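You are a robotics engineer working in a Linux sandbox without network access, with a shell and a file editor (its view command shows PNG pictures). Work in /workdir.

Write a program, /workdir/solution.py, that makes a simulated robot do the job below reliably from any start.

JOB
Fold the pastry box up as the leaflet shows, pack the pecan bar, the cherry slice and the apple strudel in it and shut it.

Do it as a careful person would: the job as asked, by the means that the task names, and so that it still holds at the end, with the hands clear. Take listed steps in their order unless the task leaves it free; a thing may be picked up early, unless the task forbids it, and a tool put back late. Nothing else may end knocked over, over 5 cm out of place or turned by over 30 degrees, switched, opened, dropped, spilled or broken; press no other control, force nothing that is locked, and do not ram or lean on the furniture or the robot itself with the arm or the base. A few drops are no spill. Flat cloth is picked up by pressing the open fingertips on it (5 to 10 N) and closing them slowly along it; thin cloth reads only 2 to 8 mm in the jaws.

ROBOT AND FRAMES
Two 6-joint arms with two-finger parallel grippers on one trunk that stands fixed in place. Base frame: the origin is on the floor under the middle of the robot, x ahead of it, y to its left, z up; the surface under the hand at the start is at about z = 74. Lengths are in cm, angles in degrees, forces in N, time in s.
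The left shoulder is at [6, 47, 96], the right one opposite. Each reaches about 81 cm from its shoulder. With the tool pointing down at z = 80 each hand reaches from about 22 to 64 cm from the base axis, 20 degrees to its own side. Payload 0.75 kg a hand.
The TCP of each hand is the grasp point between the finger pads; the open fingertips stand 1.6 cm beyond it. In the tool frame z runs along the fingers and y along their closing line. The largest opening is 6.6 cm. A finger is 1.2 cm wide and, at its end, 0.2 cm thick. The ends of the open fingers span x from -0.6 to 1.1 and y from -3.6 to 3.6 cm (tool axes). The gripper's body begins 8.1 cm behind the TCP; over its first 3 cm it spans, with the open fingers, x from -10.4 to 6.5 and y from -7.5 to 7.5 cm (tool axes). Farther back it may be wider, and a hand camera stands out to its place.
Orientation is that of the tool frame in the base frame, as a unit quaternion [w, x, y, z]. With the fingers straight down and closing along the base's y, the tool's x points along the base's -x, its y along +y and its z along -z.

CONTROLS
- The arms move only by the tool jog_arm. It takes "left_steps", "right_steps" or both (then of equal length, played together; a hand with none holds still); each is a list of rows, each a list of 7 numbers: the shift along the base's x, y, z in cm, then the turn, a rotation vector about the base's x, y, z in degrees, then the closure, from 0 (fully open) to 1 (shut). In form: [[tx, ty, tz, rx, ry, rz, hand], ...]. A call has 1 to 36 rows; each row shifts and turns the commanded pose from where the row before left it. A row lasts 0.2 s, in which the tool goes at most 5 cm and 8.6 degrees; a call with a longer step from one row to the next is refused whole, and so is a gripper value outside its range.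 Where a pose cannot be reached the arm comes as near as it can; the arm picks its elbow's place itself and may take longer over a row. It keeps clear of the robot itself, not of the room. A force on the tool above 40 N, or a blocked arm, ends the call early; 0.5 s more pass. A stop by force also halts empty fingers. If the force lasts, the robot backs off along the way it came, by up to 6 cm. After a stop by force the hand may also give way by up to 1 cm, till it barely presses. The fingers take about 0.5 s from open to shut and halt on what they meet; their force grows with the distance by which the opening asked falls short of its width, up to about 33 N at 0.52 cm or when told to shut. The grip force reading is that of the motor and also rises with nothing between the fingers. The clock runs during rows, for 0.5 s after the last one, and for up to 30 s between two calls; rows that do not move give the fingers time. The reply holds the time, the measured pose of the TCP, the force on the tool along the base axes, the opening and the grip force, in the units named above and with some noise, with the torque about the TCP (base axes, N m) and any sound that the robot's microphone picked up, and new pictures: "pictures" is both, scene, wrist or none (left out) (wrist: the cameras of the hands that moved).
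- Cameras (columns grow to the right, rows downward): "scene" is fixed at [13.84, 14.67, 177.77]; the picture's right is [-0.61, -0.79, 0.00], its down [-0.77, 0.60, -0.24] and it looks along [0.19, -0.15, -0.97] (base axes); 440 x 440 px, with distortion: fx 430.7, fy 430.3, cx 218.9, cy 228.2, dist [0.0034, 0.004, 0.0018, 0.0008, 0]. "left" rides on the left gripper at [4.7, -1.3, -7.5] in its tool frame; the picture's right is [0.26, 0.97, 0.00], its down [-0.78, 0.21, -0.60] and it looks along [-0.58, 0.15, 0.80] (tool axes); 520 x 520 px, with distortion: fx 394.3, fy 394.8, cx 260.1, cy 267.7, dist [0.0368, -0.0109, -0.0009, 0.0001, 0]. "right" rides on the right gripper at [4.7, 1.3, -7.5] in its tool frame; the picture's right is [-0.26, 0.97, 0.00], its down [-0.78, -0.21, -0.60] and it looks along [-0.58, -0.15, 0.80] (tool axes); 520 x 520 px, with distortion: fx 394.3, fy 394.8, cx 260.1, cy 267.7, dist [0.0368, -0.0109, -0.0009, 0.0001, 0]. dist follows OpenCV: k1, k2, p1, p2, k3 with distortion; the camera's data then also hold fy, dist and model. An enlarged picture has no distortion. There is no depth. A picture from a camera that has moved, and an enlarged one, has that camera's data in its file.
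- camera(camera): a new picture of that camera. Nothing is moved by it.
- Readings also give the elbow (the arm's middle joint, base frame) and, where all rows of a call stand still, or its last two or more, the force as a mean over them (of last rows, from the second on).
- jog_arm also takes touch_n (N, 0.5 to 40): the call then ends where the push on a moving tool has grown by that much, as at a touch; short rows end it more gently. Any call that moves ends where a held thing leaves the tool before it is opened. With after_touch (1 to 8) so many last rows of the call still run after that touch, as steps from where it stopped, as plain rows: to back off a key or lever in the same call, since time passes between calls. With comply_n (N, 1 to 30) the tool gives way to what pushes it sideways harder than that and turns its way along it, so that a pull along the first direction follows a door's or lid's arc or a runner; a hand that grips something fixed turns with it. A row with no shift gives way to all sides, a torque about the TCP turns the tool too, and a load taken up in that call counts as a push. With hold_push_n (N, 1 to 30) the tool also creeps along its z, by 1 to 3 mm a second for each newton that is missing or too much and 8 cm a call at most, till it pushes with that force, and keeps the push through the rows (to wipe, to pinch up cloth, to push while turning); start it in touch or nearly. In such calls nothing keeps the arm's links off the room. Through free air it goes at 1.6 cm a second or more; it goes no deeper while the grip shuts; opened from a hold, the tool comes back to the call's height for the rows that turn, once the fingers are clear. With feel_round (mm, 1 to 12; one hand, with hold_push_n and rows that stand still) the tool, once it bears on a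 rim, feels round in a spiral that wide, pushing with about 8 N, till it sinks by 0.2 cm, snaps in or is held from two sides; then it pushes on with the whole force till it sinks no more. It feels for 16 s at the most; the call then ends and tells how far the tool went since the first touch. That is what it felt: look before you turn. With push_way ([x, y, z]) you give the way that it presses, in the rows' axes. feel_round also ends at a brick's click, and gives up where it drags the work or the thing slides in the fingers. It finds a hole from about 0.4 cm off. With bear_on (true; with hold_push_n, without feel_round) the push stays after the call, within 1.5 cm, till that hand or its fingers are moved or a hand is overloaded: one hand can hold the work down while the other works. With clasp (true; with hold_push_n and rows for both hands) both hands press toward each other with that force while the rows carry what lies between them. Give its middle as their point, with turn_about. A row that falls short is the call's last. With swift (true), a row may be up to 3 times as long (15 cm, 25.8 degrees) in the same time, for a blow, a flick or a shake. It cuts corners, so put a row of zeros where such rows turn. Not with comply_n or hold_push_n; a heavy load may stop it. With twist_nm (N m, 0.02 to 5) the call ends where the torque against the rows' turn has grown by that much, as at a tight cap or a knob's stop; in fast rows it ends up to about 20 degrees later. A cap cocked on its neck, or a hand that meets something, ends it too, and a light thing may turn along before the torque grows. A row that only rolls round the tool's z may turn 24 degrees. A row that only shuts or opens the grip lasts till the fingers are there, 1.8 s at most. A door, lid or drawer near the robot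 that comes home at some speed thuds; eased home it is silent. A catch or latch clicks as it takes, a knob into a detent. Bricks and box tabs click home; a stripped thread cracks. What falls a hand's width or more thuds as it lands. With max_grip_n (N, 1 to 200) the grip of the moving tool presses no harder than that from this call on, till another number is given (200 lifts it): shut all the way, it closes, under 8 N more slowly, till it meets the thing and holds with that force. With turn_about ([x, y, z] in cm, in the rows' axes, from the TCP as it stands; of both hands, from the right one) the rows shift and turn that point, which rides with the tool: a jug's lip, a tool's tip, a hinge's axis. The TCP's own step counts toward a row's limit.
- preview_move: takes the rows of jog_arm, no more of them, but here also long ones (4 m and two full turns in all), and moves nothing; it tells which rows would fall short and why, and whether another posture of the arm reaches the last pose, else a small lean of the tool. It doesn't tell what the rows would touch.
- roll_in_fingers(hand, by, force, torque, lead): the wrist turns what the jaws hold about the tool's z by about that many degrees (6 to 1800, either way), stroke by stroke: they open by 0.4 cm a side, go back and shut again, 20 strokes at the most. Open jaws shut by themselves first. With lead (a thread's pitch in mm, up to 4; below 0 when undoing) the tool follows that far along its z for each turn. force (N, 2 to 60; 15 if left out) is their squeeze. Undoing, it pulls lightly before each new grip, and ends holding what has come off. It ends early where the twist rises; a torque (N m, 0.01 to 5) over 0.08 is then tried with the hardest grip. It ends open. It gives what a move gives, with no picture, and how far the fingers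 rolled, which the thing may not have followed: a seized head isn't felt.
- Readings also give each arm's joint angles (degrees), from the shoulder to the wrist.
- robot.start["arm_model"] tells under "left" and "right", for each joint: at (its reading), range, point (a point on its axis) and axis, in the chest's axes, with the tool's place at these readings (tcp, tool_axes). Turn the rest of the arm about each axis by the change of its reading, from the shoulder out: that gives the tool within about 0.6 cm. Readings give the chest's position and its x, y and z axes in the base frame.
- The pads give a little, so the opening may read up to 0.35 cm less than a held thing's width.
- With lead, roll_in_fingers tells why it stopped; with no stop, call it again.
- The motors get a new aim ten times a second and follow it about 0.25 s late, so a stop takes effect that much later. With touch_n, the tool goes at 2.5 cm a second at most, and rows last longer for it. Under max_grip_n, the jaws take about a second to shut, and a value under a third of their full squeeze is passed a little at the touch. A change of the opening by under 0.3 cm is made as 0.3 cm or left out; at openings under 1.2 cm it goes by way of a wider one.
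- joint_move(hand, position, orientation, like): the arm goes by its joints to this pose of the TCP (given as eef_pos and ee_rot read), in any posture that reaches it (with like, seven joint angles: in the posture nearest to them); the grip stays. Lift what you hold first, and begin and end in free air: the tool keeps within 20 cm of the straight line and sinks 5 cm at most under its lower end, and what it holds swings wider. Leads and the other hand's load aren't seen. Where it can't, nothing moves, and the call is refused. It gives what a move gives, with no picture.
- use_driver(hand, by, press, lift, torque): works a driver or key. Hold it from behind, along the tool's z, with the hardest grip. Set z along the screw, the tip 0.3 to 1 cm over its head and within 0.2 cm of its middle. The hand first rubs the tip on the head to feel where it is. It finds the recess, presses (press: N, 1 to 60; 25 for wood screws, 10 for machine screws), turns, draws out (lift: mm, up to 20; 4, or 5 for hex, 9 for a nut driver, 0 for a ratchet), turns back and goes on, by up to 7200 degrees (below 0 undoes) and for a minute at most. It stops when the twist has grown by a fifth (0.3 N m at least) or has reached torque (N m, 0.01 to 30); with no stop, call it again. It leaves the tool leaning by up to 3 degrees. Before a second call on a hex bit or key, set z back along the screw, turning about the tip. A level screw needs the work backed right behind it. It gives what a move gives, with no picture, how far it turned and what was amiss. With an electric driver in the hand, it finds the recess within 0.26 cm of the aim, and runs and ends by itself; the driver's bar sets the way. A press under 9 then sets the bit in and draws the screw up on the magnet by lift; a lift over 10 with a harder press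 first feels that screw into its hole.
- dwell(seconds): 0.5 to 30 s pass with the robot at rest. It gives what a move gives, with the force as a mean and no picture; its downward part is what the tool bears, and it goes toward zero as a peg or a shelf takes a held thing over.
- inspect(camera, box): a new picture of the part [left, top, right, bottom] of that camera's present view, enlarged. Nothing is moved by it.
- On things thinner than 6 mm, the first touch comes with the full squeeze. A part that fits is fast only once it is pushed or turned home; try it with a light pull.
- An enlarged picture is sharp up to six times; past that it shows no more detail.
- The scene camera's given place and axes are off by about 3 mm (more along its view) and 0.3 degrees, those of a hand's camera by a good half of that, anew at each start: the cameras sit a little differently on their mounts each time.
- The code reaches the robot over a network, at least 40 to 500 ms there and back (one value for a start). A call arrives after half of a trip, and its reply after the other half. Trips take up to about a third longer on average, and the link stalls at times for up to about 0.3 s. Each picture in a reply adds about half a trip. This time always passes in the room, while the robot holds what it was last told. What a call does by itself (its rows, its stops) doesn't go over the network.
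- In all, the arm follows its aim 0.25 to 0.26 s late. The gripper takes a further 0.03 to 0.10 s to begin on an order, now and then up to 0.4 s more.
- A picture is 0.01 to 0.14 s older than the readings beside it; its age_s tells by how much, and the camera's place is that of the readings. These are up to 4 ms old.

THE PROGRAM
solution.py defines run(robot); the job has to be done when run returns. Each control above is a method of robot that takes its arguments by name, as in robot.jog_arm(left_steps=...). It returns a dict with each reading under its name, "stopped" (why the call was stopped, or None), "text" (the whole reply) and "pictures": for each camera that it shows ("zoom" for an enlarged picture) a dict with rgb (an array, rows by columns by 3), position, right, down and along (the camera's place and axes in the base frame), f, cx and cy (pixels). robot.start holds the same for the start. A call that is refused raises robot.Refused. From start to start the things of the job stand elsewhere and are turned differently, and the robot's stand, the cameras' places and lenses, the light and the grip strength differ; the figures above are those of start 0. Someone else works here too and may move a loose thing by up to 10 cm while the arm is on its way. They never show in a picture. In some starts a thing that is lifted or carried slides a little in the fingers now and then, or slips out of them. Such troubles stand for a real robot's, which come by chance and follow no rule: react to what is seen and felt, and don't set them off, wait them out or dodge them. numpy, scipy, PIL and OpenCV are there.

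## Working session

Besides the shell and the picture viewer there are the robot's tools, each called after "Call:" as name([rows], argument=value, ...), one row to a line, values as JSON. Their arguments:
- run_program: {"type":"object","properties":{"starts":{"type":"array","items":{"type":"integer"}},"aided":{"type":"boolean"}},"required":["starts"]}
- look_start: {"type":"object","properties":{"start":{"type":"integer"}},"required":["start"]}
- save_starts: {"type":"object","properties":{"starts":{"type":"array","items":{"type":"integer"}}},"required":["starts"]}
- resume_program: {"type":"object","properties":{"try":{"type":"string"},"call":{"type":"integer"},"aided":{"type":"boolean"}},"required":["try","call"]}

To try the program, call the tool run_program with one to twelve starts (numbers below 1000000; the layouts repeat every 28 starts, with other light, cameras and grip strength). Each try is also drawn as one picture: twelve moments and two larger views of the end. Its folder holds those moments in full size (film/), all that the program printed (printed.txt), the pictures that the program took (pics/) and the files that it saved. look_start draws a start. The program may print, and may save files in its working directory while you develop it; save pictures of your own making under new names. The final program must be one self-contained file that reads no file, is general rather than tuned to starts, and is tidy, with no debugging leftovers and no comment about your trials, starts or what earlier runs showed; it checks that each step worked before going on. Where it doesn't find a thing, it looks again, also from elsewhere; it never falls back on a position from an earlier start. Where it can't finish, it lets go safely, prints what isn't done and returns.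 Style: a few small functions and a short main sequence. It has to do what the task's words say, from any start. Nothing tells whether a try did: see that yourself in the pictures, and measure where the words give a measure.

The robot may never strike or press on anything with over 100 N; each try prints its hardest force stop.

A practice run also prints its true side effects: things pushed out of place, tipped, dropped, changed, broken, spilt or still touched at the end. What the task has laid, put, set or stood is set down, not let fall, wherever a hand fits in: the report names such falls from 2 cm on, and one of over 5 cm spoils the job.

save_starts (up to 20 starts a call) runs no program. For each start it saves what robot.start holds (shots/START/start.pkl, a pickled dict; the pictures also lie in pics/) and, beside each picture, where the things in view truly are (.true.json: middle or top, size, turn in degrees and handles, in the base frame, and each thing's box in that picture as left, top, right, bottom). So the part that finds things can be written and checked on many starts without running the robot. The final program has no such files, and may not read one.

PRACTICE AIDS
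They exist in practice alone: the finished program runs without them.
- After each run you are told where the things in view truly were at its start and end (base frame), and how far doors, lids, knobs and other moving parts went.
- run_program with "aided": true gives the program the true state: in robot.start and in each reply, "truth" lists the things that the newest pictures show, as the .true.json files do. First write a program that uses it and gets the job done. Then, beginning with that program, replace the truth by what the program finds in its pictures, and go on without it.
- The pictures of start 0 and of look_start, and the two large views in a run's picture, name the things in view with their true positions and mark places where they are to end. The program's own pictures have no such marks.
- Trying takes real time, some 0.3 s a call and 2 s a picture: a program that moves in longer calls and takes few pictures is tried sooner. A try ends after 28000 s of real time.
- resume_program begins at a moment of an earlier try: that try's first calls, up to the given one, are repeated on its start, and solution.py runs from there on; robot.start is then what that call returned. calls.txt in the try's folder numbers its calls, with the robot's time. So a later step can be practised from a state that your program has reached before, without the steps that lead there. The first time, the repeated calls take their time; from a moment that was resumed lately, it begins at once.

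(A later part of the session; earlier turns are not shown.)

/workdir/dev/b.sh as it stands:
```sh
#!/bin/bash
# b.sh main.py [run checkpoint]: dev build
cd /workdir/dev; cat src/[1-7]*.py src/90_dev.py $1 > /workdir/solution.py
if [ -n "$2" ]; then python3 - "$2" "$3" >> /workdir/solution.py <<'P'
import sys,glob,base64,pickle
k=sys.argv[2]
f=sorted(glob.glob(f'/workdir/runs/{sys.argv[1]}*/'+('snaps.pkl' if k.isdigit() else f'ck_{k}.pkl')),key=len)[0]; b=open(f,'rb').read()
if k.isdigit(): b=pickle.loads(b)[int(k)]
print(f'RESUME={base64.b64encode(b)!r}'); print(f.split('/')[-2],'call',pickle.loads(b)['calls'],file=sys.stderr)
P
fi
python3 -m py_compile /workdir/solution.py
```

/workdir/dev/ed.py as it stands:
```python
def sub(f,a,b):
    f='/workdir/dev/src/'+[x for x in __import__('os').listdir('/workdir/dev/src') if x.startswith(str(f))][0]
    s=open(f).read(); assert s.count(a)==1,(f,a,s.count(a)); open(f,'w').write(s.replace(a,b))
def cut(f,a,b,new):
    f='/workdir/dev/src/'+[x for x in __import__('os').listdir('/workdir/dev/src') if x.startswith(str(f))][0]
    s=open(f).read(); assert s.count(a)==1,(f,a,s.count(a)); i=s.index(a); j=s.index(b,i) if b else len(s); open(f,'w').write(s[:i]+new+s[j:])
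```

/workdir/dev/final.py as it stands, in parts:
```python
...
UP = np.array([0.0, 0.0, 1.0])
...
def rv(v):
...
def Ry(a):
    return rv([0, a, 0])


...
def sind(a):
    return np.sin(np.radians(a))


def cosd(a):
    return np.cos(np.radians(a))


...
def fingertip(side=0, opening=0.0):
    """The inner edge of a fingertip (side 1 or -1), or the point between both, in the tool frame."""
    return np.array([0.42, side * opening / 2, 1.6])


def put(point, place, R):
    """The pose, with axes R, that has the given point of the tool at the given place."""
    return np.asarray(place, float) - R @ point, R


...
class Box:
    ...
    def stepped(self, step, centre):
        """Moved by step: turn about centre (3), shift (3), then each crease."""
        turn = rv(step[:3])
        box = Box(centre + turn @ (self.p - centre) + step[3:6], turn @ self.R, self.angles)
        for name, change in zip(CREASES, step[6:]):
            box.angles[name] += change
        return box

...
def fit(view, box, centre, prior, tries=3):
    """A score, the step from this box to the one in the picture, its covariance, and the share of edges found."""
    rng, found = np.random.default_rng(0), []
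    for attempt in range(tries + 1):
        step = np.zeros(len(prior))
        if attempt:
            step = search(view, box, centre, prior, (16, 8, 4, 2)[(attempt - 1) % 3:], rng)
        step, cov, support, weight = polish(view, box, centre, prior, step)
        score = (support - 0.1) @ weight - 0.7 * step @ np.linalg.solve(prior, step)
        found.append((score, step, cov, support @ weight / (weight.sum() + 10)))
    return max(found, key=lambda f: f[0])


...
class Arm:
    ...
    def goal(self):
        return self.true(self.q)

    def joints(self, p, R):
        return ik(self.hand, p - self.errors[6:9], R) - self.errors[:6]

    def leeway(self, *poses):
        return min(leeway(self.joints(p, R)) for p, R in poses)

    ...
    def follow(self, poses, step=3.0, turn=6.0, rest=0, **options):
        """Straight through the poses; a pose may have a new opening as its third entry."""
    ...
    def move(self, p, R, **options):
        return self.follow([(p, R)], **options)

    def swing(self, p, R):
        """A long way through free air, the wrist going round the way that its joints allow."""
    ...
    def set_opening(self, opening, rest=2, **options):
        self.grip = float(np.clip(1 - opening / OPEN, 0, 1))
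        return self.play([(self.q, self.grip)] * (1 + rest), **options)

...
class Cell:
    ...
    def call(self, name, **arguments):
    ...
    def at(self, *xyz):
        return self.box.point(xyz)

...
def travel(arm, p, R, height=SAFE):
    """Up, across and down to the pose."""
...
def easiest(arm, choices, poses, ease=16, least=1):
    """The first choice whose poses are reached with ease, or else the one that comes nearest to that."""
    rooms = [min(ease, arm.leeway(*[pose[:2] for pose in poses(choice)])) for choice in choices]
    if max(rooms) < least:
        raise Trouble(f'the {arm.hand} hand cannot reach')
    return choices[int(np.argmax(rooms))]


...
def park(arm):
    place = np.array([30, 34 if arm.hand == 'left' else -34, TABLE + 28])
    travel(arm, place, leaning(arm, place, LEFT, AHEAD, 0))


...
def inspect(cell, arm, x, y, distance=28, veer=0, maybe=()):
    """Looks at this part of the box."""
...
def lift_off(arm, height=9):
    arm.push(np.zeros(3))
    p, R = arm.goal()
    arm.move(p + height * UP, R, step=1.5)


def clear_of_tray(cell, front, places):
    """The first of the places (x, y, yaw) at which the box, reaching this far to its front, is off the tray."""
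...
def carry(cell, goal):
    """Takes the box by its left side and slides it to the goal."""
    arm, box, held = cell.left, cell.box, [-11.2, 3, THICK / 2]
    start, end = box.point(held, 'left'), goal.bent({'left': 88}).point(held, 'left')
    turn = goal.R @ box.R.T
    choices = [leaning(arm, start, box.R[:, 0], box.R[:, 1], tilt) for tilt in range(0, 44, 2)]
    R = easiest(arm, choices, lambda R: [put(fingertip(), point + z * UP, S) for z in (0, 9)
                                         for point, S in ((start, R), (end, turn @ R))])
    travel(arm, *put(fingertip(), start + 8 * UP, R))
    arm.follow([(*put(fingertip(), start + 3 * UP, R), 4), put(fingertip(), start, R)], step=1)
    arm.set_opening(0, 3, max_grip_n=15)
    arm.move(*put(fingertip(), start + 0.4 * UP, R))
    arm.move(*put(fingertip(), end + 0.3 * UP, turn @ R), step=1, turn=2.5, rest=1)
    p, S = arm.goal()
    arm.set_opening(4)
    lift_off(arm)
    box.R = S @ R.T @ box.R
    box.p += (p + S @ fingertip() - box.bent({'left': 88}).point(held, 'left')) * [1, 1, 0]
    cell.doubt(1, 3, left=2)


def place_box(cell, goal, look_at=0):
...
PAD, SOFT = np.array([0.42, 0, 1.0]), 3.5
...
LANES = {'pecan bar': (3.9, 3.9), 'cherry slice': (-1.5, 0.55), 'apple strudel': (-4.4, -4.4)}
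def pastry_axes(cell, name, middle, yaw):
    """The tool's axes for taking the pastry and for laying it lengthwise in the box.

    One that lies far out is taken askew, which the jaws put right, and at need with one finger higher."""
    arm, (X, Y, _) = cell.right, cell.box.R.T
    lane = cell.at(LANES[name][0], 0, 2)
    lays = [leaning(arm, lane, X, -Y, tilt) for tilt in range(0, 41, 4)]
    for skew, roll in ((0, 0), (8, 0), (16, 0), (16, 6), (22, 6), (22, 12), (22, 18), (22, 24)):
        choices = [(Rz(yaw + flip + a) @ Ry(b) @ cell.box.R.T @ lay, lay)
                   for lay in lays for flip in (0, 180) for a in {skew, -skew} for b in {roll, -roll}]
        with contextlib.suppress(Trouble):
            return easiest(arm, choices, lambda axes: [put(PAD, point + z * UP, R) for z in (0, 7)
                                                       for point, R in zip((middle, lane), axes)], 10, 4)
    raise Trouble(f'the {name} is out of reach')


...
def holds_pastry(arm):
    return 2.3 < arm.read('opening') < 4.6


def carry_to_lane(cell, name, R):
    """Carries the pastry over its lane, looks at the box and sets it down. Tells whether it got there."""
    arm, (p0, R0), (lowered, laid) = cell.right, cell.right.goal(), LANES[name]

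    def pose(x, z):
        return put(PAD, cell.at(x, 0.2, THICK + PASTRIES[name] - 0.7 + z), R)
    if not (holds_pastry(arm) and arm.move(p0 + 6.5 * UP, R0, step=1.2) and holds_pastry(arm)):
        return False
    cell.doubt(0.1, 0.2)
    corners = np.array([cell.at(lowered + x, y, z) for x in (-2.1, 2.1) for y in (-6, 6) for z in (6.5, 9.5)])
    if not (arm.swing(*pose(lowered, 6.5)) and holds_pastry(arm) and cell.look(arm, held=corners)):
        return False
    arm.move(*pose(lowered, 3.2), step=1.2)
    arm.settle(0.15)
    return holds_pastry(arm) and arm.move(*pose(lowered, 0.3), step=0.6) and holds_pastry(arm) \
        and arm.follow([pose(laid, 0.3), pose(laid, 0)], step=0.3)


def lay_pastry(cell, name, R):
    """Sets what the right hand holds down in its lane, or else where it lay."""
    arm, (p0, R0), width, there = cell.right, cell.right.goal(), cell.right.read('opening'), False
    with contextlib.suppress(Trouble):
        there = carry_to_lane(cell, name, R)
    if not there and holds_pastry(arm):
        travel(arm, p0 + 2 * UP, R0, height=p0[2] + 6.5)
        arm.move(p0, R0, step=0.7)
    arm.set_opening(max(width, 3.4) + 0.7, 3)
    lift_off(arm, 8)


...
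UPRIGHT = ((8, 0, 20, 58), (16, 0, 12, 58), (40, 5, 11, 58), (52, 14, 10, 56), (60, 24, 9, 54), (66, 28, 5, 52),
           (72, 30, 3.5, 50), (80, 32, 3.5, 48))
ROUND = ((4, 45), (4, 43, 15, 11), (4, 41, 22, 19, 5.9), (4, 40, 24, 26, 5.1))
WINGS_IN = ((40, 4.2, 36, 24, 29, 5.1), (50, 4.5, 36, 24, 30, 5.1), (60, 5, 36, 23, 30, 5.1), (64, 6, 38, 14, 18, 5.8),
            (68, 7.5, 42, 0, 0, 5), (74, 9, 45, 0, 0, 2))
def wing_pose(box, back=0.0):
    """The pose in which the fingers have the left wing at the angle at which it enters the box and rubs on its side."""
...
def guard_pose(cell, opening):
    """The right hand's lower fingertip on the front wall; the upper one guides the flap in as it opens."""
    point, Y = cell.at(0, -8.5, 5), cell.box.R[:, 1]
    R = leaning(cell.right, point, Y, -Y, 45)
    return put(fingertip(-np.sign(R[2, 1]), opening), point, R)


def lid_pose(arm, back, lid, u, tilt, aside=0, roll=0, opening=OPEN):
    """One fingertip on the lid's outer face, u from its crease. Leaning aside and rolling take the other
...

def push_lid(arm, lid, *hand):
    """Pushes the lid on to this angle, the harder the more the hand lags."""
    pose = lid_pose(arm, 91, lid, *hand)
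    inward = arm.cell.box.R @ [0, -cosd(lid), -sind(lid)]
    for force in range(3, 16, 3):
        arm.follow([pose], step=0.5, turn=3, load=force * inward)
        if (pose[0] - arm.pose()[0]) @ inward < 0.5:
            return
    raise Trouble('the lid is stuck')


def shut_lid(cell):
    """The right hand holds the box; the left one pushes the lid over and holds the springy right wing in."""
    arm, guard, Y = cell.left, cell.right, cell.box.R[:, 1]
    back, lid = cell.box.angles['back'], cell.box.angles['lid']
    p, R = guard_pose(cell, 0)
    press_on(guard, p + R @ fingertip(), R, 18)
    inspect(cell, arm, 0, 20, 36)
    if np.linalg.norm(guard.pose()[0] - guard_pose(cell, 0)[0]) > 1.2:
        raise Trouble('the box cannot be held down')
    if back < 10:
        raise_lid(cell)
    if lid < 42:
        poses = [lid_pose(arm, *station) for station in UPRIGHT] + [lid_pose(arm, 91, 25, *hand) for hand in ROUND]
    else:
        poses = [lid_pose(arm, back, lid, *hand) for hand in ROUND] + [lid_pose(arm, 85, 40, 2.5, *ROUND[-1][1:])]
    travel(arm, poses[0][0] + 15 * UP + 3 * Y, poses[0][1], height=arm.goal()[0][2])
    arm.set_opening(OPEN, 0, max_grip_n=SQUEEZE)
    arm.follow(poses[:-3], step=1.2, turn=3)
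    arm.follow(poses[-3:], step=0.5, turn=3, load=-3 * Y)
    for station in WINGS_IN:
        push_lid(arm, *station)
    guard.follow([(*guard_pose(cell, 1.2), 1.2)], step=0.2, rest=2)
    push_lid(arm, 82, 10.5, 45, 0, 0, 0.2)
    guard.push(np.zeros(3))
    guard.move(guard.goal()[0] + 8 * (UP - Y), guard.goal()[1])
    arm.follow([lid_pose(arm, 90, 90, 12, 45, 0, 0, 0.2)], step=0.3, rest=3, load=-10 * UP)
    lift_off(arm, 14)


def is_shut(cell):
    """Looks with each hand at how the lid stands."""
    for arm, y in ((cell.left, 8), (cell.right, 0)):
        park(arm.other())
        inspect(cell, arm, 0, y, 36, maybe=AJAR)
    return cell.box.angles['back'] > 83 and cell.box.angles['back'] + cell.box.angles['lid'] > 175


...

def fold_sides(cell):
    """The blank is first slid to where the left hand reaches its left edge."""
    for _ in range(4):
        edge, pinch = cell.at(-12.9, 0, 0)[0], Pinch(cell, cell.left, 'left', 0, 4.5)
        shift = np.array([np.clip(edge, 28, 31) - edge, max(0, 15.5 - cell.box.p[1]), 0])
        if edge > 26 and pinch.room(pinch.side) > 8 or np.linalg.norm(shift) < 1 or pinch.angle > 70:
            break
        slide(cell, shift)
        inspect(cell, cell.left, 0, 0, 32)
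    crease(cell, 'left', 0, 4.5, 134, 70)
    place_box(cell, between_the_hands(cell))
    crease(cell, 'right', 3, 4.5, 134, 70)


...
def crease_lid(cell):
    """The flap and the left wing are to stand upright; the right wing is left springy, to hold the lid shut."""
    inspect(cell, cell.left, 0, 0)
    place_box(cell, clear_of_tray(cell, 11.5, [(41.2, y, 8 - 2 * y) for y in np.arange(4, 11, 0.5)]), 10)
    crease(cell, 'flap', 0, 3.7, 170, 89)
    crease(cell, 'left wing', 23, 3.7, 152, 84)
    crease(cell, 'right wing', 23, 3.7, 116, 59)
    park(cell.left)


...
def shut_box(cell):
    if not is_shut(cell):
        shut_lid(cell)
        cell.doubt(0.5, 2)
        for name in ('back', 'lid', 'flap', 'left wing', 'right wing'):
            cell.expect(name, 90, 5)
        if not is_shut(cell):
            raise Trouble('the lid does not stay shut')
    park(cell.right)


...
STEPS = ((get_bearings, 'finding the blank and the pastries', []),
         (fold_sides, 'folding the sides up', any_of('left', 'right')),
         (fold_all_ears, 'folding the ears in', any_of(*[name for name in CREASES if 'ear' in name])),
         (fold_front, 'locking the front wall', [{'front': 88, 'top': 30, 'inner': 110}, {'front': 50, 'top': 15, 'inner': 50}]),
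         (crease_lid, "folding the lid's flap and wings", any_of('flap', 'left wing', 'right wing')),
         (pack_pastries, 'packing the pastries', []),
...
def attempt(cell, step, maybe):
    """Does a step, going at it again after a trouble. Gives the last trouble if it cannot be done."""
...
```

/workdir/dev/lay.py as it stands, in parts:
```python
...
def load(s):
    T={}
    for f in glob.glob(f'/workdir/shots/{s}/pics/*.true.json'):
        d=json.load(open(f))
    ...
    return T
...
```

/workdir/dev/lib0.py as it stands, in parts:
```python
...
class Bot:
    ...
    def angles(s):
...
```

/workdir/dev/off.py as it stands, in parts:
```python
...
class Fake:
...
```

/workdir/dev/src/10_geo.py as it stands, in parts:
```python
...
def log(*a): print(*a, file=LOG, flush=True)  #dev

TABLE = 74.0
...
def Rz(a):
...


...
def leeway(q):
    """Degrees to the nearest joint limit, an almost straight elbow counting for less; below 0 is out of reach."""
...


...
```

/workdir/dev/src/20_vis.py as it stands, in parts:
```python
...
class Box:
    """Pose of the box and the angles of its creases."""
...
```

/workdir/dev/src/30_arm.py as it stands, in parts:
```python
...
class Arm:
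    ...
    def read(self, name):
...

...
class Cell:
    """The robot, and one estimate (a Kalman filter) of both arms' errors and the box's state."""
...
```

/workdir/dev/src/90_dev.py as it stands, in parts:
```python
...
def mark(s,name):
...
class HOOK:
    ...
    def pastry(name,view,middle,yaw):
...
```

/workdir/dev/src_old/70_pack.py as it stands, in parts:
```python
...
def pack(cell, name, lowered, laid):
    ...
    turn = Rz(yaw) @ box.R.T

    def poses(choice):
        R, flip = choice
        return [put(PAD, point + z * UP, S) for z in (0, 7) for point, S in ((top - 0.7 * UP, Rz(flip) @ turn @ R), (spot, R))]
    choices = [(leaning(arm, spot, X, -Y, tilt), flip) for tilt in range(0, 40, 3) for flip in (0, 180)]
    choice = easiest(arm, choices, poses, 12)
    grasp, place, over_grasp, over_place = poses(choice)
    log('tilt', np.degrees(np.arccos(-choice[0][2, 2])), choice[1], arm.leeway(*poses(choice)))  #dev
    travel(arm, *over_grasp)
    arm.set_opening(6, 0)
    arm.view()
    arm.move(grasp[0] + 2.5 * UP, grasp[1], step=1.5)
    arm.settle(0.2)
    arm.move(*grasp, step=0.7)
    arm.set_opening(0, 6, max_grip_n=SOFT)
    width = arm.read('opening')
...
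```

View /workdir/pics/t.png

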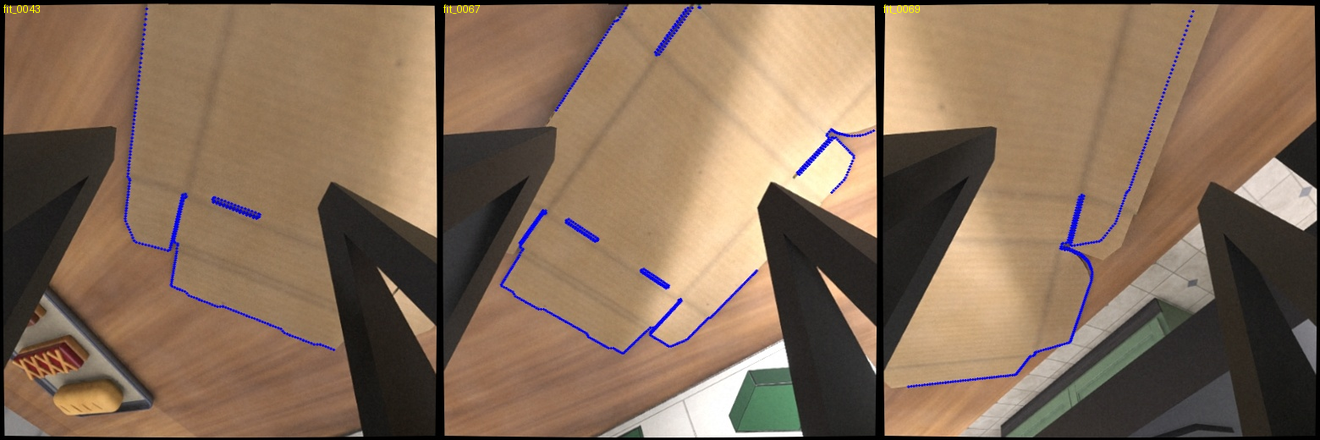

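```bash
cd /workdir/dev; for d in /workdir/runs/09[56]_start*; do n=$(awk '/==== raised/,0' $d/log.txt | grep -m1 -E '^ *[0-9]+l .*back=9[01]' | cut -c1-75); [ -n "$n" ] && echo "$(basename $d) $(grep -m1 '==== raised' $d/log.txt | grep -oE '@.*') | $n | $(awk '/==== raised/,0' $d/log.txt | grep -m1 -E '^ *[0-9]+l .*lid=5[0-9]' | cut -c1-50)"; done; sed -n '929,934p' /workdir/runs/096_start49/calls.txt | cut -c1-200; python3 - <<'E'
exec(open('/workdir/dev/off.py').read())
for D,ks in (('096_start49',(931,932,933,934)),('096_start50',(1151,1152,1153))):
    R=pickle.load(open('/workdir/runs/'+D+'/replies.pkl','rb')); S=pickle.load(open('/workdir/runs/'+D+'/snaps.pkl','rb'))
    for k in ks:
        r=R[k]; s=pickle.loads(S[k]); print(k,r['left_eef_pos'],r['sent']['left'][0],r['left_joint angles'],s['left']['q'].round(1),r['left_elbow'],r['right_eef_pos'])
E
```

```text
095_start19 @41.0,8.4,-11 | 851l 7.6,8.6,8.4 e0.5,1.1,-0.1 F2,1,-5 w6.59/0  back=90.7 lid=10.1  | 859l 6.9,3.9,7.0 e0.4,1.2,-0.5 F15,-1,-3 w5.79/1  
095_start36 @42.0,2.4,0 | 853l 8.0,8.6,8.5 e0.9,1.1,0.1 F-7,7,3 w6.60/0  back=90.7 lid=13.6  | 861l 6.9,4.5,7.3 e1.0,1.3,-0.2 F2,6,5 w5.15/2  lid
095_start37 @42.3,2.2,1 | 872l 7.7,8.4,8.5 e0.5,0.9,0.1 F-8,7,4 w6.59/0  back=90.7 lid=13.2  | 
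095_start41 @41.2,7.0,-6 | 947l 7.4,8.7,8.2 e0.3,1.2,-0.2 F2,3,-5 w6.60/0  back=90.7 lid=12.3  | 954l 6.3,4.7,7.1 e0.4,1.5,-0.4 F4,4,5 w5.13/2  lid
095_start48 @40.7,2.4,2 | 961l 7.8,8.4,8.6 e0.7,0.8,0.1 F-6,8,1 w6.59/0  back=90.7 lid=16.2  | 968l 6.9,4.4,7.4 e0.9,1.1,-0.0 F-9,11,4 w5.11/2  l
095_start7 @39.9,2.4,5 | 938l 7.4,7.9,8.6 e0.3,0.3,0.2 F-7,6,3 w6.60/0  back=90.7 lid=4.9 RBE=93.8  | 945l 6.9,2.8,7.6 e0.6,0.7,-0.2 F10,-4,-2 w5.06/0  
096_start28 @41.6,1.5,0 | 1039l 7.5,8.1,8.9 e0.4,0.6,0.5 F-7,5,2 w6.61/0  back=90.6 lid=8.2  | 1048l 7.3,3.8,7.1 e0.8,1.2,-0.4 F15,-4,-2 w5.66/1 
096_start33 @41.1,2.9,1 | 859l 7.6,7.8,8.7 e0.4,0.3,0.3 F-6,6,3 w6.60/0  back=90.8 lid=20.1 RBE=96.1  | 
096_start39 @41.1,2.5,-1 | 835l 7.7,8.3,8.8 e0.6,0.8,0.3 F-5,5,1 w6.59/0  back=90.7 lid=12.8  | 842l 7.3,3.8,7.1 e0.7,1.1,-0.5 F14,-3,-1 w5.84/0  
096_start42 @42.6,2.1,2 | 866l 8.0,8.6,8.6 e0.9,1.0,0.2 F-8,7,2 w6.56/0  back=90.7 lid=13.7  | 873l 6.8,4.3,7.3 e0.8,1.0,-0.1 F3,2,5 w5.10/2  lid
096_start43 @41.1,1.7,0 | 888l 7.7,8.3,8.8 e0.6,0.8,0.4 F-8,7,2 w6.59/0  back=90.7 lid=15.4  | 895l 6.6,4.0,7.6 e0.7,0.7,0.1 F2,4,4 w5.12/2  lid=
096_start44 @41.0,2.2,0 | 893l 7.7,8.3,8.6 e0.6,0.8,0.1 F-7,6,3 w6.60/0  back=90.7 lid=15.6  | 900l 6.6,4.2,7.5 e0.7,0.9,0.0 F-1,5,4 w5.12/2  lid
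096_start46 @40.9,2.7,1 | 834l 7.8,8.5,8.7 e0.7,1.0,0.3 F-7,7,2 w6.55/0  back=90.8 lid=12.3  | 
096_start49 @42.4,2.3,0 | 933l 8.3,9.0,8.3 e1.1,1.4,-0.2 F-8,7,3 w6.56/0  back=90.7 lid=9.7  | 984l 6.8,4.1,7.3 e0.9,0.9,-0.2 F-7,11,5 w5.10/1  l
096_start50 @42.1,-2.0,-7 | 1153l 7.8,8.5,8.7 e0.7,1.0,0.3 F-11,7,2 w6.60/0  back=90.6 lid=9.8  | 
096_start52 @41.8,2.2,1 | 788l 7.6,8.5,8.5 e0.5,1.0,0.0 F-7,7,3 w6.59/0  back=90.7 lid=12.9  | 
929 1667.2 s jog_arm
930 1668.2 s jog_arm
931 1669.2 s jog_arm
932 1677.0 s jog_arm
933 1679.8 s jog_arm
934 1683.7 s jog_arm
931 [48.69, 40.45, 92.85] [48.97 41.18 93.59] [-13.8, 25.3, 0.0, 99.2, 57.4, 79.6, -124.4] [ -13.2   25.3   98.6   57.5   79.9 -123.9] [23.7, 51.31, 120.6] [42.94, -7.87, 80.19]
932 [49.73, 17.92, 87.76] [50.58 11.88 83.96] [17.0, 32.2, 0.0, 96.3, 69.6, 53.4, -115.5] [  27.3   39.1   86.6   59.1   45.1 -100. ] [26.09, 40.91, 118.22] [42.95, -7.87, 80.19]
933 [50.53, 12.35, 83.66] [50.58 11.88 83.96] [25.5, 39.3, 0.0, 86.6, 58.8, 44.9, -101.0] [  27.3   39.1   86.6   59.1   45.1 -100. ] [27.29, 36.8, 115.48] [42.95, -7.88, 80.19]
934 [49.72, 9.93, 83.94] [48.85  9.05 84.39] [26.6, 53.8, 0.0, 56.3, 44.5, 76.0, -116.9] [  28.3   53.1   57.3   44.6   76.1 -116.6] [30.8, 34.6, 108.9] [42.95, -7.88, 80.19]
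1151 [53.18, 34.67, 92.47] [53.44 34.88 94.54] [-4.8, 35.5, 0.0, 80.8, 54.8, 84.0, -117.3] [  -4.5   35.6   80.2   55.4   84.  -116.6] [28.19, 48.91, 116.99] [41.79, -11.78, 80.22]
1152 [50.8, 12.19, 87.61] [50.59  5.67 85.12] [22.2, 40.9, 0.0, 79.4, 62.2, 59.8, -107.5] [ 31.5  47.8  69.4  51.5  52.7 -93.2] [28.29, 37.88, 114.8] [41.78, -11.79, 80.22]
1153 [50.77, 6.37, 83.88] [50.59  5.67 85.12] [30.4, 47.8, 0.0, 68.7, 50.5, 53.3, -93.1] [ 31.5  47.8  69.4  51.5  52.7 -93.2] [28.6, 33.71, 111.69] [41.78, -11.79, 80.22]
```

```bash
cd /workdir/dev; cat > e15.py <<'E'
exec(open('/workdir/dev/off.py').read())
c=Cell(Fake(0)); a=c.left
for yaw in (-14,-7,0,7):
    print('yaw',yaw)
    for x in (37,39,41,43,45):
        row=[]
        for y in (-4,-2,0,2,4,7,10,13):
            c.box=Box([x,y,TABLE],Rz(yaw))
            P=[lid_pose(a,*s) for s in UPRIGHT]+[lid_pose(a,91,25,*h) for h in ROUND]+[lid_pose(a,91,*s) for s in WINGS_IN]+[wing_pose(c.box,b) for b in (0,40,80)]
            row.append(f"{a.leeway(*[p[:2] for p in P]):4.0f}/{c.right.leeway(guard_pose(c,0)):<3.0f}")
        print(x,' '.join(row))
E
python3 e15.py
```

```text
yaw -14
37   -7/24    -7/22    -1/20     6/18    10/17    14/14    14/12    13/11 
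39   -7/24    -7/22    -7/21    -7/19     3/18     9/15    11/14     9/13 
41   -7/25    -7/23    -7/21    -7/20    -7/19     2/17     6/15     5/14 
43   -7/25    -7/24    -7/22    -7/21    -7/20    -7/18    -2/17    -1/17 
45   -7/26    -7/25    -7/24    -7/22    -7/21    -7/20    -7/19   -11/19 
yaw -7
37   -1/28     6/27    10/25    14/24    14/23    13/21    12/19    11/18 
39   -7/29    -7/28     4/26     8/25    12/24    16/22    15/21    14/20 
41   -7/30    -7/29    -7/28     1/26     6/25    11/24    15/23    15/22 
43   -7/31    -7/30    -7/29    -7/28    -7/27     5/26    10/25    12/23 
45   -7/33    -7/32    -7/30    -7/29    -7/29    -7/27     2/24     7/21 
yaw 0
37   10/34    10/32     8/31     6/30     5/29     4/28     3/27     3/26 
39    4/35     9/34    13/33    11/32    10/31     8/29     7/28     7/24 
41   -7/36     2/35     7/34    11/33    14/31    13/28    12/26    11/22 
43   -7/34    -7/33    -2/32     5/30     8/29    13/26    16/23    15/20 
45   -7/32    -7/31    -7/30    -7/28     0/27     7/24    11/21    14/17 
yaw 7
37    2/37     0/36    -1/35    -3/34    -5/32    -3/29    -2/26    -2/23 
39    6/35     4/34     3/33     1/31    -0/30    -2/27    -3/24    -3/21 
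41    2/33     9/32     7/31     6/29     5/28     3/25     2/22     2/18 
43   -6/31     6/30    10/28    11/27     9/25     8/22     7/19     7/15 
45   -7/28    -7/27     3/26     8/24    11/23    13/20    12/16    11/12 
```

```bash
cd /workdir/dev; python3 - <<'E'
from ed import *
sub(20,"""        score = (support - 0.1) @ weight - 0.7 * step @ np.linalg.solve(prior, step)
""","""        backward = max(0, -4 - min(box.stepped(step, centre).angles.values()))
        score = (support - 0.1) @ weight - 0.7 * step @ np.linalg.solve(prior, step) - 6 * backward
""")
sub(30,"return min(leeway(self.joints(p, R)) for p, R in poses)","return min(leeway(self.joints(*pose[:2])) for pose in poses)")
sub(40,"arm.leeway(*[pose[:2] for pose in poses(choice)])","arm.leeway(*poses(choice))")
sub(40,"""    arm.follow([(*put(fingertip(), start + 3 * UP, R), 4), put(fingertip(), start, R)], step=1)
""","""    opening = 4 if box.angles['top'] < 78 else 3
    arm.follow([(*put(fingertip(), start + 3 * UP, R), opening), put(fingertip(), start, R)], step=1)
""")
sub(40,"""    arm.set_opening(4)
    lift_off(arm)
    box.R""","""    arm.set_opening(opening)
    lift_off(arm)
    box.R""")
sub(70,"""    lane = cell.at(LANES[name][0], 0, 2)
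""","""    lane, turn = cell.at(LANES[name][0], 0, 2), (yaw - cell.box.yaw() + 90) % 180 - 90
""")
sub(70,"[(Rz(yaw + flip + a) @ Ry(b) @ cell.box.R.T @ lay, lay)","[(Rz(turn + flip + a) @ rv(b * Y) @ lay, lay)")
sub(70,'''"""Carries the pastry over its lane, looks at the box and sets it down. Tells whether it got there."""''',
 '''"""Carries the pastry over its lane, looks at the box and sets it down. Tells whether it got there.

    The farther the wrist turns, the more the pastry tips on the way, and so the higher it is carried."""''')
sub(70,"""    if not (holds_pastry(arm) and arm.move(p0 + 6.5 * UP, R0, step=1.2) and holds_pastry(arm)):
""","""    high = 6.5 + min(3.5, abs(arm.joints(*pose(lowered, 7))[5] - arm.q[5]) / 55)
    if not (holds_pastry(arm) and arm.move(p0 + high * UP, R0, step=1.2) and holds_pastry(arm)):
""")
sub(70,"for y in (-6, 6) for z in (6.5, 9.5)])","for y in (-6, 6) for z in (high, high + 3)])")
sub(70,"arm.swing(*pose(lowered, 6.5))","arm.swing(*pose(lowered, high))")
sub(70,"height=p0[2] + 6.5)","height=p0[2] + 10)")
sub(75,'''    """Pushes the lid on to this angle, the harder the more the hand lags."""
    pose = lid_pose(arm, 91, lid, *hand)
    inward = arm.cell.box.R @ [0, -cosd(lid), -sind(lid)]
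    for force in range(3, 16, 3):
        arm.follow([pose], step=0.5, turn=3, load=force * inward)
        if (pose[0] - arm.pose()[0]) @ inward < 0.5:
''','''    """Pushes the lid on to this angle, the harder the more the hand lags, and makes up for its giving way sideways."""
    p, R, opening = lid_pose(arm, 91, lid, *hand)
    X, inward = arm.cell.box.R[:, 0], arm.cell.box.R @ [0, -cosd(lid), -sind(lid)]
    for force in range(3, 16, 3):
        aside = np.clip((arm.pose()[0] - arm.goal()[0]) @ X - 0.6, 0, 1)
        arm.follow([(p - aside * X, R, opening)], step=0.5, turn=3, load=force * inward)
        if (p - arm.pose()[0]) @ inward < 0.5:
''')
sub(75,'''def push_lid(arm''','''def way_to_wing(arm):
    """The poses that lead behind the lid, push the back wall upright and take the right wing."""
    back, lid = arm.cell.box.angles['back'], arm.cell.box.angles['lid']
    if lid < 42:
        return [lid_pose(arm, *station) for station in UPRIGHT] + [lid_pose(arm, 91, 25, *hand) for hand in ROUND]
    return [lid_pose(arm, back, lid, *hand) for hand in ROUND] + [lid_pose(arm, 85, 40, 2.5, *ROUND[-1][1:])]


def push_lid(arm''')
sub(75,"""    back, lid = cell.box.angles['back'], cell.box.angles['lid']
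    p, R = guard_pose""","""    p, R = guard_pose""")
sub(75,"    if back < 10:\n","    if cell.box.angles['back'] < 10:\n")
sub(75,"""    if lid < 42:
        poses = [lid_pose(arm, *station) for station in UPRIGHT] + [lid_pose(arm, 91, 25, *hand) for hand in ROUND]
    else:
        poses = [lid_pose(arm, back, lid, *hand) for hand in ROUND] + [lid_pose(arm, 85, 40, 2.5, *ROUND[-1][1:])]
""","""    poses = way_to_wing(arm)
""")
sub(78,"""def fold_sides(cell):""","""def within_lid_reach(cell):
    return clear_of_tray(cell, 11.5, [(41.2, y, 8 - 2 * y) for y in np.arange(4, 11, 0.5)])


def fold_sides(cell):""")
sub(78,"place_box(cell, clear_of_tray(cell, 11.5, [(41.2, y, 8 - 2 * y) for y in np.arange(4, 11, 0.5)]), 10)","place_box(cell, within_lid_reach(cell), 10)")
sub(78,"""    if not is_shut(cell):
        shut_lid(cell)
""","""    if not is_shut(cell):
        if cell.left.leeway(*way_to_wing(cell.left)) < 1.5:
            park(cell.right)
            place_box(cell, within_lid_reach(cell), 10)
            park(cell.left)
        shut_lid(cell)
""")
E
cat > mtest.py <<'E'
def main(cell):
    cell.verbose=1
    extra=int(cell.robot.start['left_eef_pos'][0]*100)%3==0
    for i,(step,_,creases) in enumerate(STEPS):
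        if step is shut_box and extra:
            park(cell.right); inspect(cell,cell.left,0,0); cell.mark('extra')
            place_box(cell,Box(cell.box.p+[4,2,0],Rz(-4)@cell.box.R,cell.box.angles),10); cell.mark('displaced')
        trouble=attempt(cell,step,creases)
        if trouble: log('==== GAVE UP',trouble); break
        cell.stage=i+1; cell.mark(step.__name__)
    cell.call('dwell',seconds=10); cell.call('camera',camera='scene')
E
python3 fin.py /workdir/dev/final.py; ./b.sh mtest.py; timeout 550 python3 dry.py 2>&1 | cut -c1-150 | awk '{print $1,$5,$6,$7,$8,$9,$10}' | paste -sd' '
```

```text
undefined []
unused []
dev words []
1626 lines; longest 129
0       1       2       3       4       5       6       7       8 lee:survey=2.6 lee:lay_pastry=3.5     9 lee:take_pastry=5.0      10       11       12 lee:survey=3.9 lee:creaseright wing=3.7 lee:fold_earinner=5.0 tray:lift_front=0.5 lee:lay_pastry 13 lee:creaseright wing=3.7 lee:fold_earinner=5.0    14       15       16       17       18       19 lee:creaseright wing=2.8 lee:fold_earinner=3.4 tray:lift_front=-0.2   20 lee:survey=1.1 lee:take_pastry=4.4 lee:lay_pastry=3.8    21       22       23       24       25 lee:take_pastry=-6.0 !!pack_pastries: right reach -6 [ 26       27      
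```

```bash
cd /workdir/dev; sed -n '/^def pastry_axes/,/^def holds_pastry/p' src/70_pack.py; tail -22 dry.py | cut -c1-220
```

```text
def pastry_axes(cell, name, middle, yaw):
    """The tool's axes for taking the pastry and for laying it lengthwise in the box.

    One that lies far out is taken askew, which the jaws put right, and at need with one finger higher."""
    arm, (X, Y, _) = cell.right, cell.box.R.T
    lane, turn = cell.at(LANES[name][0], 0, 2), (yaw - cell.box.yaw() + 90) % 180 - 90
    lays = [leaning(arm, lane, X, -Y, tilt) for tilt in range(0, 41, 4)]
    for skew, roll in ((0, 0), (8, 0), (16, 0), (16, 6), (22, 6), (22, 12), (22, 18), (22, 24)):
        choices = [(Rz(turn + flip + a) @ rv(b * Y) @ lay, lay)
                   for lay in lays for flip in (0, 180) for a in {skew, -skew} for b in {roll, -roll}]
        with contextlib.suppress(Trouble):
            return easiest(arm, choices, lambda axes: [put(PAD, point + z * UP, R) for z in (0, 7)
                                                       for point, R in zip((middle, lane), axes)], 10, 4)
    raise Trouble(f'the {name} is out of reach')


def take_pastry(cell, name, middle, yaw, sure):
    """Grips the pastry softly, unless its place is unsure and a last look misses it. Gives the tool's axes for laying it."""
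    arm = cell.right
    R, lay = pastry_axes(cell, name, middle, yaw)
    p = put(PAD, middle + 3 * UP, R)[0]
    travel(arm, p + R @ [2.5, 0, -7], R, height=TABLE + 11)
    found = spot(arm.view(), cell.wood, name, middle, 3, 0.4)
    offset = np.abs((found[0] - middle) @ Rz(yaw))[:2] if found else np.full(2, np.inf)
    if not sure and (np.any(offset > (1.2, 4.5)) or abs(sind(found[1] - yaw)) > 0.25):
        return None
    point = np.array([*middle[:2], TABLE + PASTRIES[name] - 0.3 - 1.3 * abs(R[2, 1])])
    in_box = np.abs(cell.in_box_frame(point)[:2]).max() < 8
    arm.follow([(*put(PAD, point + 3.5 * UP, R), 4.9 if in_box else 6)], step=1.5)
    arm.settle(0.2)
    arm.move(*put(PAD, point, R), step=0.7)
    arm.set_opening(0, 6, max_grip_n=SOFT)
    return lay


def holds_pastry(arm):
    def pt(cell): cell.clicks+=0; ORIG['press_tabs'](cell); return True
    G['press_tabs']=pt
    places=[]; cy=ORIG['carry']
    def car(cell,goal):
        b=cell.box; mid,yaw=P['cherry slice']; worst=99; out=np.array([(x,y,0) for x in np.arange(-8,8.1,2) for y in ([-18.7] if b.angles['front']<20 else [-12.3] if b.angles['front']<80 else [-9.1])])
        g=np.array([-9,3,0.])
        for u in np.linspace(0,1,11):
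            R=Rz(b.yaw()+u*(goal.yaw()-b.yaw())); p=(1-u)*(b.p+b.R@g)+u*(goal.p+goal.R@g)-R@g
            worst=min(worst,(np.abs((out@R.T+p-mid)@Rz(yaw))[:,:2]-[12,8]).max(1).min())
        cy(cell,goal); places.append(f'({goal.p[0]:.0f},{goal.p[1]:.1f},{goal.yaw():.0f}|{worst:.1f})')
    G['carry']=car
    err=''
    for step,_,_ in STEPS:
        cur[0]=step.__name__
        try: step(c)
        except Trouble as e: err=f'!!{cur[0]}: {e} '+','.join(fr.name for fr in traceback.extract_tb(e.__traceback__))[4:]; break
    print(n,*places,' '.join(f'{k[0]}:{k[1]}={v:.1f}' for k,v in stat.items() if v<{'lee':6,'stand':.5,'tray':.6}[k[0]]),err)
CUR=['']; V=len(sys.argv)==2
ORIG={'lay_pastry':lay_pastry,'tip':Arm.tip,'press_tabs':press_tabs,'carry':carry}
A0=dict(Arm.__dict__)
for n in map(int,sys.argv[1:]) if sys.argv[1:] else range(28):
    Arm.read,Arm.read_joints=A0['read'],A0['read_joints']; dry(n)
```

```bash
cd /workdir/dev; python3 - <<'E'
from ed import *
sub(70,'''def pastry_axes(cell''','''def approach(middle, R):
    """The pose from which the hand has a last look at the pastry."""
    return put(PAD + [-2.5, 0, 7], middle + 3 * UP, R)


def pastry_axes(cell''')
sub(70,"""    for skew, roll in""","""
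    def poses(axes):
        return [approach(middle, axes[0])] + [put(PAD, point + z * UP, R) for z in (0, 9) for point, R in zip((middle, lane), axes)]
    for skew, roll in""")
sub(70,"""            return easiest(arm, choices, lambda axes: [put(PAD, point + z * UP, R) for z in (0, 7)
                                                       for point, R in zip((middle, lane), axes)], 10, 4)
""","""            return easiest(arm, choices, poses, 10, 4)
""")
sub(70,"""    p = put(PAD, middle + 3 * UP, R)[0]
    travel(arm, p + R @ [2.5, 0, -7], R, height=TABLE + 11)
""","""    travel(arm, *approach(middle, R), height=TABLE + 11)
""")
E
export OMP_NUM_THREADS=1; (timeout 500 python3 dry.py $(seq 0 13) > /tmp/d0.txt 2>&1 & timeout 500 python3 dry.py $(seq 14 27) > /tmp/d1.txt 2>&1; wait); cat /tmp/d0.txt /tmp/d1.txt | sed -E 's/\([^)]*\)//g; s/  +/ /g' | cut -c1-170 | paste -sd'|'; python3 fin.py /workdir/dev/final.py; ./b.sh mtest.py
```

```text
0 |1 |2 |3 |4 |5 |6 |7 |8 lee:survey=2.6 lee:lay_pastry=3.5 |9 lee:take_pastry=5.0 |10 |11 |12 lee:survey=3.9 lee:creaseright wing=3.7 lee:fold_earinner=5.0 tray:lift_front=0.5 lee:take_pastry=3.5 lee:lay_pastry=3.3 |13 lee:creaseright wing=3.7 lee:fold_earinner=5.0 |14 |15 |16 |17 |18 |19 lee:creaseright wing=2.8 lee:fold_earinner=3.4 tray:lift_front=-0.2 |20 lee:survey=1.1 lee:take_pastry=4.4 lee:lay_pastry=3.8 |21 |22 |23 |24 |25 |26 |27 
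undefined []
unused []
dev words []
1632 lines; longest 132
```

Call:
run_program(starts=[53,54,55,45,49,50,51,29,32,40,47,35], aided=true)

```text
start 53: the program ran to its end; ended at 1691 s after 965 calls; force stops 2, the hardest at 51 N; side effects: none; picture: runs/097_start53/film.png
truly, at the start (base frame, cm): pastry box middle [36.2, 15.9, 74.1], turned 14.0 degrees; pecan bar middle [50.7, -12.7, 75.6], turned -91.0 degrees; pastry box inside top [36.1, 16.0, 74.3], turned 14.0 degrees; cherry slice middle [50.7, -20.1, 75.5], turned -90.0 degrees; apple strudel middle [50.7, -27.5, 75.8], turned -93.0 degrees; baking tray middle [50.7, -20.1, 74.5], turned -90.0 degrees; pastry box inner wall middle [40.1, 0.0, 74.1], turned to -0.0 degrees (shut 90.0, open 0.0); pastry box left side middle [25.8, 13.3, 74.1], turned to 0.0 degrees (shut 90.0, open 0.0); pastry box wall top middle [39.5, 2.5, 74.1], turned to -0.0 degrees (shut 90.0, open 0.0); pastry box front wall middle [38.9, 5.0, 74.1], turned to -0.0 degrees (shut 90.0, open 0.0); pastry box left front ear middle [28.6, 2.2, 74.1], turned to -0.0 degrees (shut 90.0, open 0.0); pastry box back wall middle [33.5, 26.7, 74.1], turned to -0.0 degrees (shut 90.0, open 0.0); pastry box left back ear middle [23.2, 24.1, 74.1], turned to 0.0 degrees (shut 90.0, open 0.0); pastry box right side middle [46.5, 18.4, 74.1], turned to 0.0 degrees (shut 90.0, open 0.0); pastry box right front ear middle [49.3, 7.3, 74.1], turned to -0.0 degrees (shut 90.0, open 0.0); pastry box right back ear middle [43.8, 29.2, 74.1], turned to 0.0 degrees (shut 90.0, open 0.0)
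truly, at the end (base frame, cm): pastry box middle [40.3, 4.3, 74.1], turned 0.0 degrees; pastry box inside top [40.3, 4.5, 74.3], turned 0.0 degrees; pastry box back wall middle [40.4, 13.2, 76.4], turned to 90.7 degrees (shut 90.0, open 0.0); baking tray middle [50.7, -20.1, 74.5], turned -90.0 degrees; pastry box wall top middle [40.2, -4.3, 78.7], turned to 86.3 degrees (shut 90.0, open 0.0); pastry box left lid wing middle [32.3, 4.6, 76.6], turned to 87.6 degrees (shut 90.0, open 0.0); pastry box left side middle [31.9, 4.4, 76.4], turned to 89.5 degrees (shut 90.0, open 0.0); pastry box lid middle [40.3, 4.8, 78.3], turned to 91.6 degrees (shut 90.0, open 0.0); pastry box front wall middle [40.2, -4.6, 76.4], turned to 89.4 degrees (shut 90.0, open 0.0); pastry box inner wall middle [40.2, -3.9, 76.5], turned to 92.8 degrees (shut 90.0, open 0.0); pastry box lid flap middle [40.2, -3.4, 76.2], turned to 93.7 degrees (shut 90.0, open 0.0); pastry box right lid wing middle [48.3, 4.5, 76.6], turned to 87.6 degrees (shut 90.0, open 0.0); pastry box right side middle [48.7, 4.3, 76.4], turned to 89.5 degrees (shut 90.0, open 0.0)
truly, parts that move: pastry box inner wall turns from 90 (shut) to 0 (open) degrees: -0 at the start, -0.1 to 123.1 on the way, 92.8 at the end; pastry box left side turns from 90 (shut) to 0 (open) degrees: 0 at the start, 0 to 132.1 on the way, 89.5 at the end; pastry box wall top turns from 90 (shut) to 0 (open) degrees: -0 at the start, -0 to 87.4 on the way, 86.3 at the end; pastry box front wall turns from 90 (shut) to 0 (open) degrees: -0 at the start, -0.1 to 92.4 on the way, 89.4 at the end; pastry box left front ear turns from 90 (shut) to 0 (open) degrees: -0 at the start, -0 to 172 on the way, 89.6 at the end; pastry box back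 wall turns from 90 (shut) to 0 (open) degrees: -0 at the start, -1.4 to 91 on the way, 90.7 at the end; pastry box left back ear turns from 90 (shut) to 0 (open) degrees: 0 at the start, 0 to 172 on the way, 93.8 at the end; pastry box right side turns from 90 (shut) to 0 (open) degrees: 0 at the start, 0 to 135 on the way, 89.5 at the end

start 54: the program ran to its end; ended at 1850 s after 893 calls; force stops 0; side effects: none; picture: runs/097_start54/film.png
truly, at the start (base frame, cm): pastry box middle [46.4, 1.3, 74.1], turned 0.0 degrees; pecan bar middle [56.6, -30.7, 75.6], turned 162.0 degrees; pastry box inside top [46.4, 1.5, 74.3], turned 0.0 degrees; cherry slice middle [49.5, -28.5, 75.5], turned 162.0 degrees; apple strudel middle [42.4, -26.4, 75.8], turned 160.0 degrees; pastry box left side middle [35.7, 1.3, 74.1], turned to 0.0 degrees (shut 90.0, open 0.0); pastry box left back ear middle [35.8, 12.4, 74.1], turned to 0.0 degrees (shut 90.0, open 0.0); pastry box left front ear middle [35.8, -10.1, 74.1], turned to -0.0 degrees (shut 90.0, open 0.0); pastry box back wall middle [46.4, 12.5, 74.1], turned to -0.0 degrees (shut 90.0, open 0.0); pastry box front wall middle [46.4, -9.8, 74.1], turned to -0.0 degrees (shut 90.0, open 0.0); pastry box inner wall middle [46.4, -15.0, 74.1], turned to -0.0 degrees (shut 90.0, open 0.0); baking tray middle [49.5, -28.5, 74.5], turned 163.0 degrees; pastry box wall top middle [46.4, -12.4, 74.1], turned to -0.0 degrees (shut 90.0, open 0.0); pastry box left lid wing middle [36.7, 23.5, 74.1], turned to 0.0 degrees (shut 90.0, open 0.0); pastry box right side middle [57.1, 1.3, 74.1], turned to 0.0 degrees (shut 90.0, open 0.0); pastry box lid middle [46.4, 23.2, 74.1], turned to 0.0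 degrees (shut 90.0, open 0.0)
truly, at the end (base frame, cm): pastry box middle [41.7, 2.3, 74.1], turned -1.0 degrees; pastry box inside top [41.7, 2.4, 74.3], turned -1.0 degrees; baking tray middle [49.5, -28.5, 74.5], turned 163.0 degrees; pastry box left back ear middle [36.0, 10.8, 76.4], turned to 94.1 degrees (shut 90.0, open 0.0); pastry box back wall middle [41.9, 11.1, 76.4], turned to 90.7 degrees (shut 90.0, open 0.0); pastry box wall top middle [41.6, -6.3, 78.7], turned to 86.6 degrees (shut 90.0, open 0.0); pastry box front wall middle [41.6, -6.7, 76.4], turned to 89.3 degrees (shut 90.0, open 0.0); pastry box inner wall middle [41.6, -6.0, 76.5], turned to 92.5 degrees (shut 90.0, open 0.0); pastry box lid flap middle [41.6, -5.6, 76.5], turned to 89.9 degrees (shut 90.0, open 0.0); pastry box left lid wing middle [33.7, 2.6, 76.7], turned to 87.5 degrees (shut 90.0, open 0.0); pastry box left side middle [33.3, 2.4, 76.4], turned to 89.3 degrees (shut 90.0, open 0.0); pastry box lid middle [41.7, 2.7, 78.5], turned to 90.5 degrees (shut 90.0, open 0.0)
truly, parts that move: pastry box left side turns from 90 (shut) to 0 (open) degrees: 0 at the start, 0 to 130.6 on the way, 89.3 at the end; pastry box left back ear turns from 90 (shut) to 0 (open) degrees: 0 at the start, 0 to 172 on the way, 94.1 at the end; pastry box left front ear turns from 90 (shut) to 0 (open) degrees: -0 at the start, -0 to 172 on the way, 89.6 at the end; pastry box back wall turns from 90 (shut) to 0 (open) degrees: -0 at the start, -1.4 to 90.9 on the way, 90.7 at the end; pastry box front wall turns from 90 (shut) to 0 (open) degrees: -0 at the start, -0.1 to 92.3 on the way, 89.3 at the end; pastry box inner wall turns from 90 (shut) to 0 (open) degrees: -0 at the start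, -0.1 to 122.8 on the way, 92.5 at the end; pastry box wall top turns from 90 (shut) to 0 (open) degrees: -0 at the start, -0 to 88.2 on the way, 86.6 at the end; pastry box left lid wing turns from 90 (shut) to 0 (open) degrees: 0 at the start, 0 to 157.4 on the way, 87.5 at the end

start 55: the program ran to its end; ended at 1790 s after 1001 calls; force stops 0; side effects: none; picture: runs/097_start55/film.png
truly, at the start (base frame, cm): pastry box middle [30.4, 7.1, 74.1], turned -17.0 degrees; pecan bar middle [30.2, -38.1, 75.6], turned -23.0 degrees; pastry box inside top [30.4, 7.3, 74.3], turned -17.0 degrees; cherry slice middle [37.0, -41.0, 75.5], turned -23.0 degrees; apple strudel middle [43.8, -43.8, 75.8], turned -25.0 degrees; pastry box right side middle [40.6, 4.1, 74.1], turned to 0.0 degrees (shut 90.0, open 0.0); pastry box right front ear middle [37.3, -6.9, 74.1], turned to -0.0 degrees (shut 90.0, open 0.0); pastry box front wall middle [27.1, -3.6, 74.1], turned to -0.0 degrees (shut 90.0, open 0.0); pastry box wall top middle [26.4, -6.0, 74.1], turned to -0.0 degrees (shut 90.0, open 0.0); pastry box inner wall middle [25.7, -8.5, 74.1], turned to -0.0 degrees (shut 90.0, open 0.0); pastry box right back ear middle [43.8, 14.7, 74.1], turned to 0.0 degrees (shut 90.0, open 0.0); pastry box left front ear middle [16.9, -0.7, 74.1], turned to -0.0 degrees (shut 90.0, open 0.0); pastry box left side middle [20.2, 10.2, 74.1], turned to 0.0 degrees (shut 90.0, open 0.0); pastry box back wall middle [33.6, 17.8, 74.1], turned to -0.0 degrees (shut 90.0, open 0.0); baking tray middle [37.0, -41.0, 74.5], turned -23.0 degrees; pastry box left back ear middle [23.4, 20.9, 74.1], turned to 0.0 degrees (shut 90.0, open 0.0)
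truly, at the end (base frame, cm): pastry box middle [42.2, 2.7, 74.1], turned -3.0 degrees; pastry box inside top [42.3, 2.9, 74.3], turned -3.0 degrees; baking tray middle [37.0, -41.0, 74.5], turned -23.0 degrees; pastry box left back ear middle [36.8, 11.6, 76.4], turned to 90.0 degrees (shut 90.0, open 0.0); pastry box back wall middle [42.7, 11.6, 76.4], turned to 90.5 degrees (shut 90.0, open 0.0); pastry box wall top middle [41.9, -5.9, 78.7], turned to 85.4 degrees (shut 90.0, open 0.0); pastry box left lid wing middle [34.2, 3.3, 76.6], turned to 87.6 degrees (shut 90.0, open 0.0); pastry box front wall middle [41.8, -6.2, 76.4], turned to 89.4 degrees (shut 90.0, open 0.0); pastry box left side middle [33.8, 3.1, 76.4], turned to 89.3 degrees (shut 90.0, open 0.0); pastry box inner wall middle [41.9, -5.5, 76.5], turned to 93.6 degrees (shut 90.0, open 0.0); pastry box lid middle [42.3, 3.2, 78.3], turned to 91.7 degrees (shut 90.0, open 0.0); pastry box lid flap middle [41.9, -5.0, 76.2], turned to 92.5 degrees (shut 90.0, open 0.0); yellow t-shirt middle [51.0, 60.2, 76.2], its own corners (two of the hem, then the upper outer ends) [[53.3, 55.1, 74.3], [50.4, 60.6, 74.2], [57.2, 63.4, 74.1], [39.5, 55.8, 74.1]], the middle of its top edge [47.5, 64.7, 74.2], 22% lying open
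truly, parts that move: pastry box right side turns from 90 (shut) to 0 (open) degrees: 0 at the start, 0 to 137.6 on the way, 89.3 at the end; pastry box right front ear turns from 90 (shut) to 0 (open) degrees: -0 at the start, -7.2 to 172 on the way, 89.6 at the end; pastry box front wall turns from 90 (shut) to 0 (open) degrees: -0 at the start, -0.1 to 91.2 on the way, 89.4 at the end; pastry box wall top turns from 90 (shut) to 0 (open) degrees: -0 at the start, -0 to 87.2 on the way, 85.4 at the end; pastry box inner wall turns from 90 (shut) to 0 (open) degrees: -0 at the start, -0.1 to 123.3 on the way, 93.6 at the end; pastry box right back ear turns from 90 (shut) to 0 (open) degrees: 0 at the start, -0.4 to 172 on the way, 90 at the end; pastry box left front ear turns from 90 (shut) to 0 (open) degrees: -0 at the start, -1.7 to 172 on the way, 89.6 at the end; pastry box left side turns from 90 (shut) to 0 (open) degrees: 0 at the start, 0 to 135.2 on the way, 89.3 at the end

start 45: the program ran to its end; ended at 1951 s after 927 calls; force stops 1, the hardest at 40 N; side effects: none; picture: runs/097_start45/film.png
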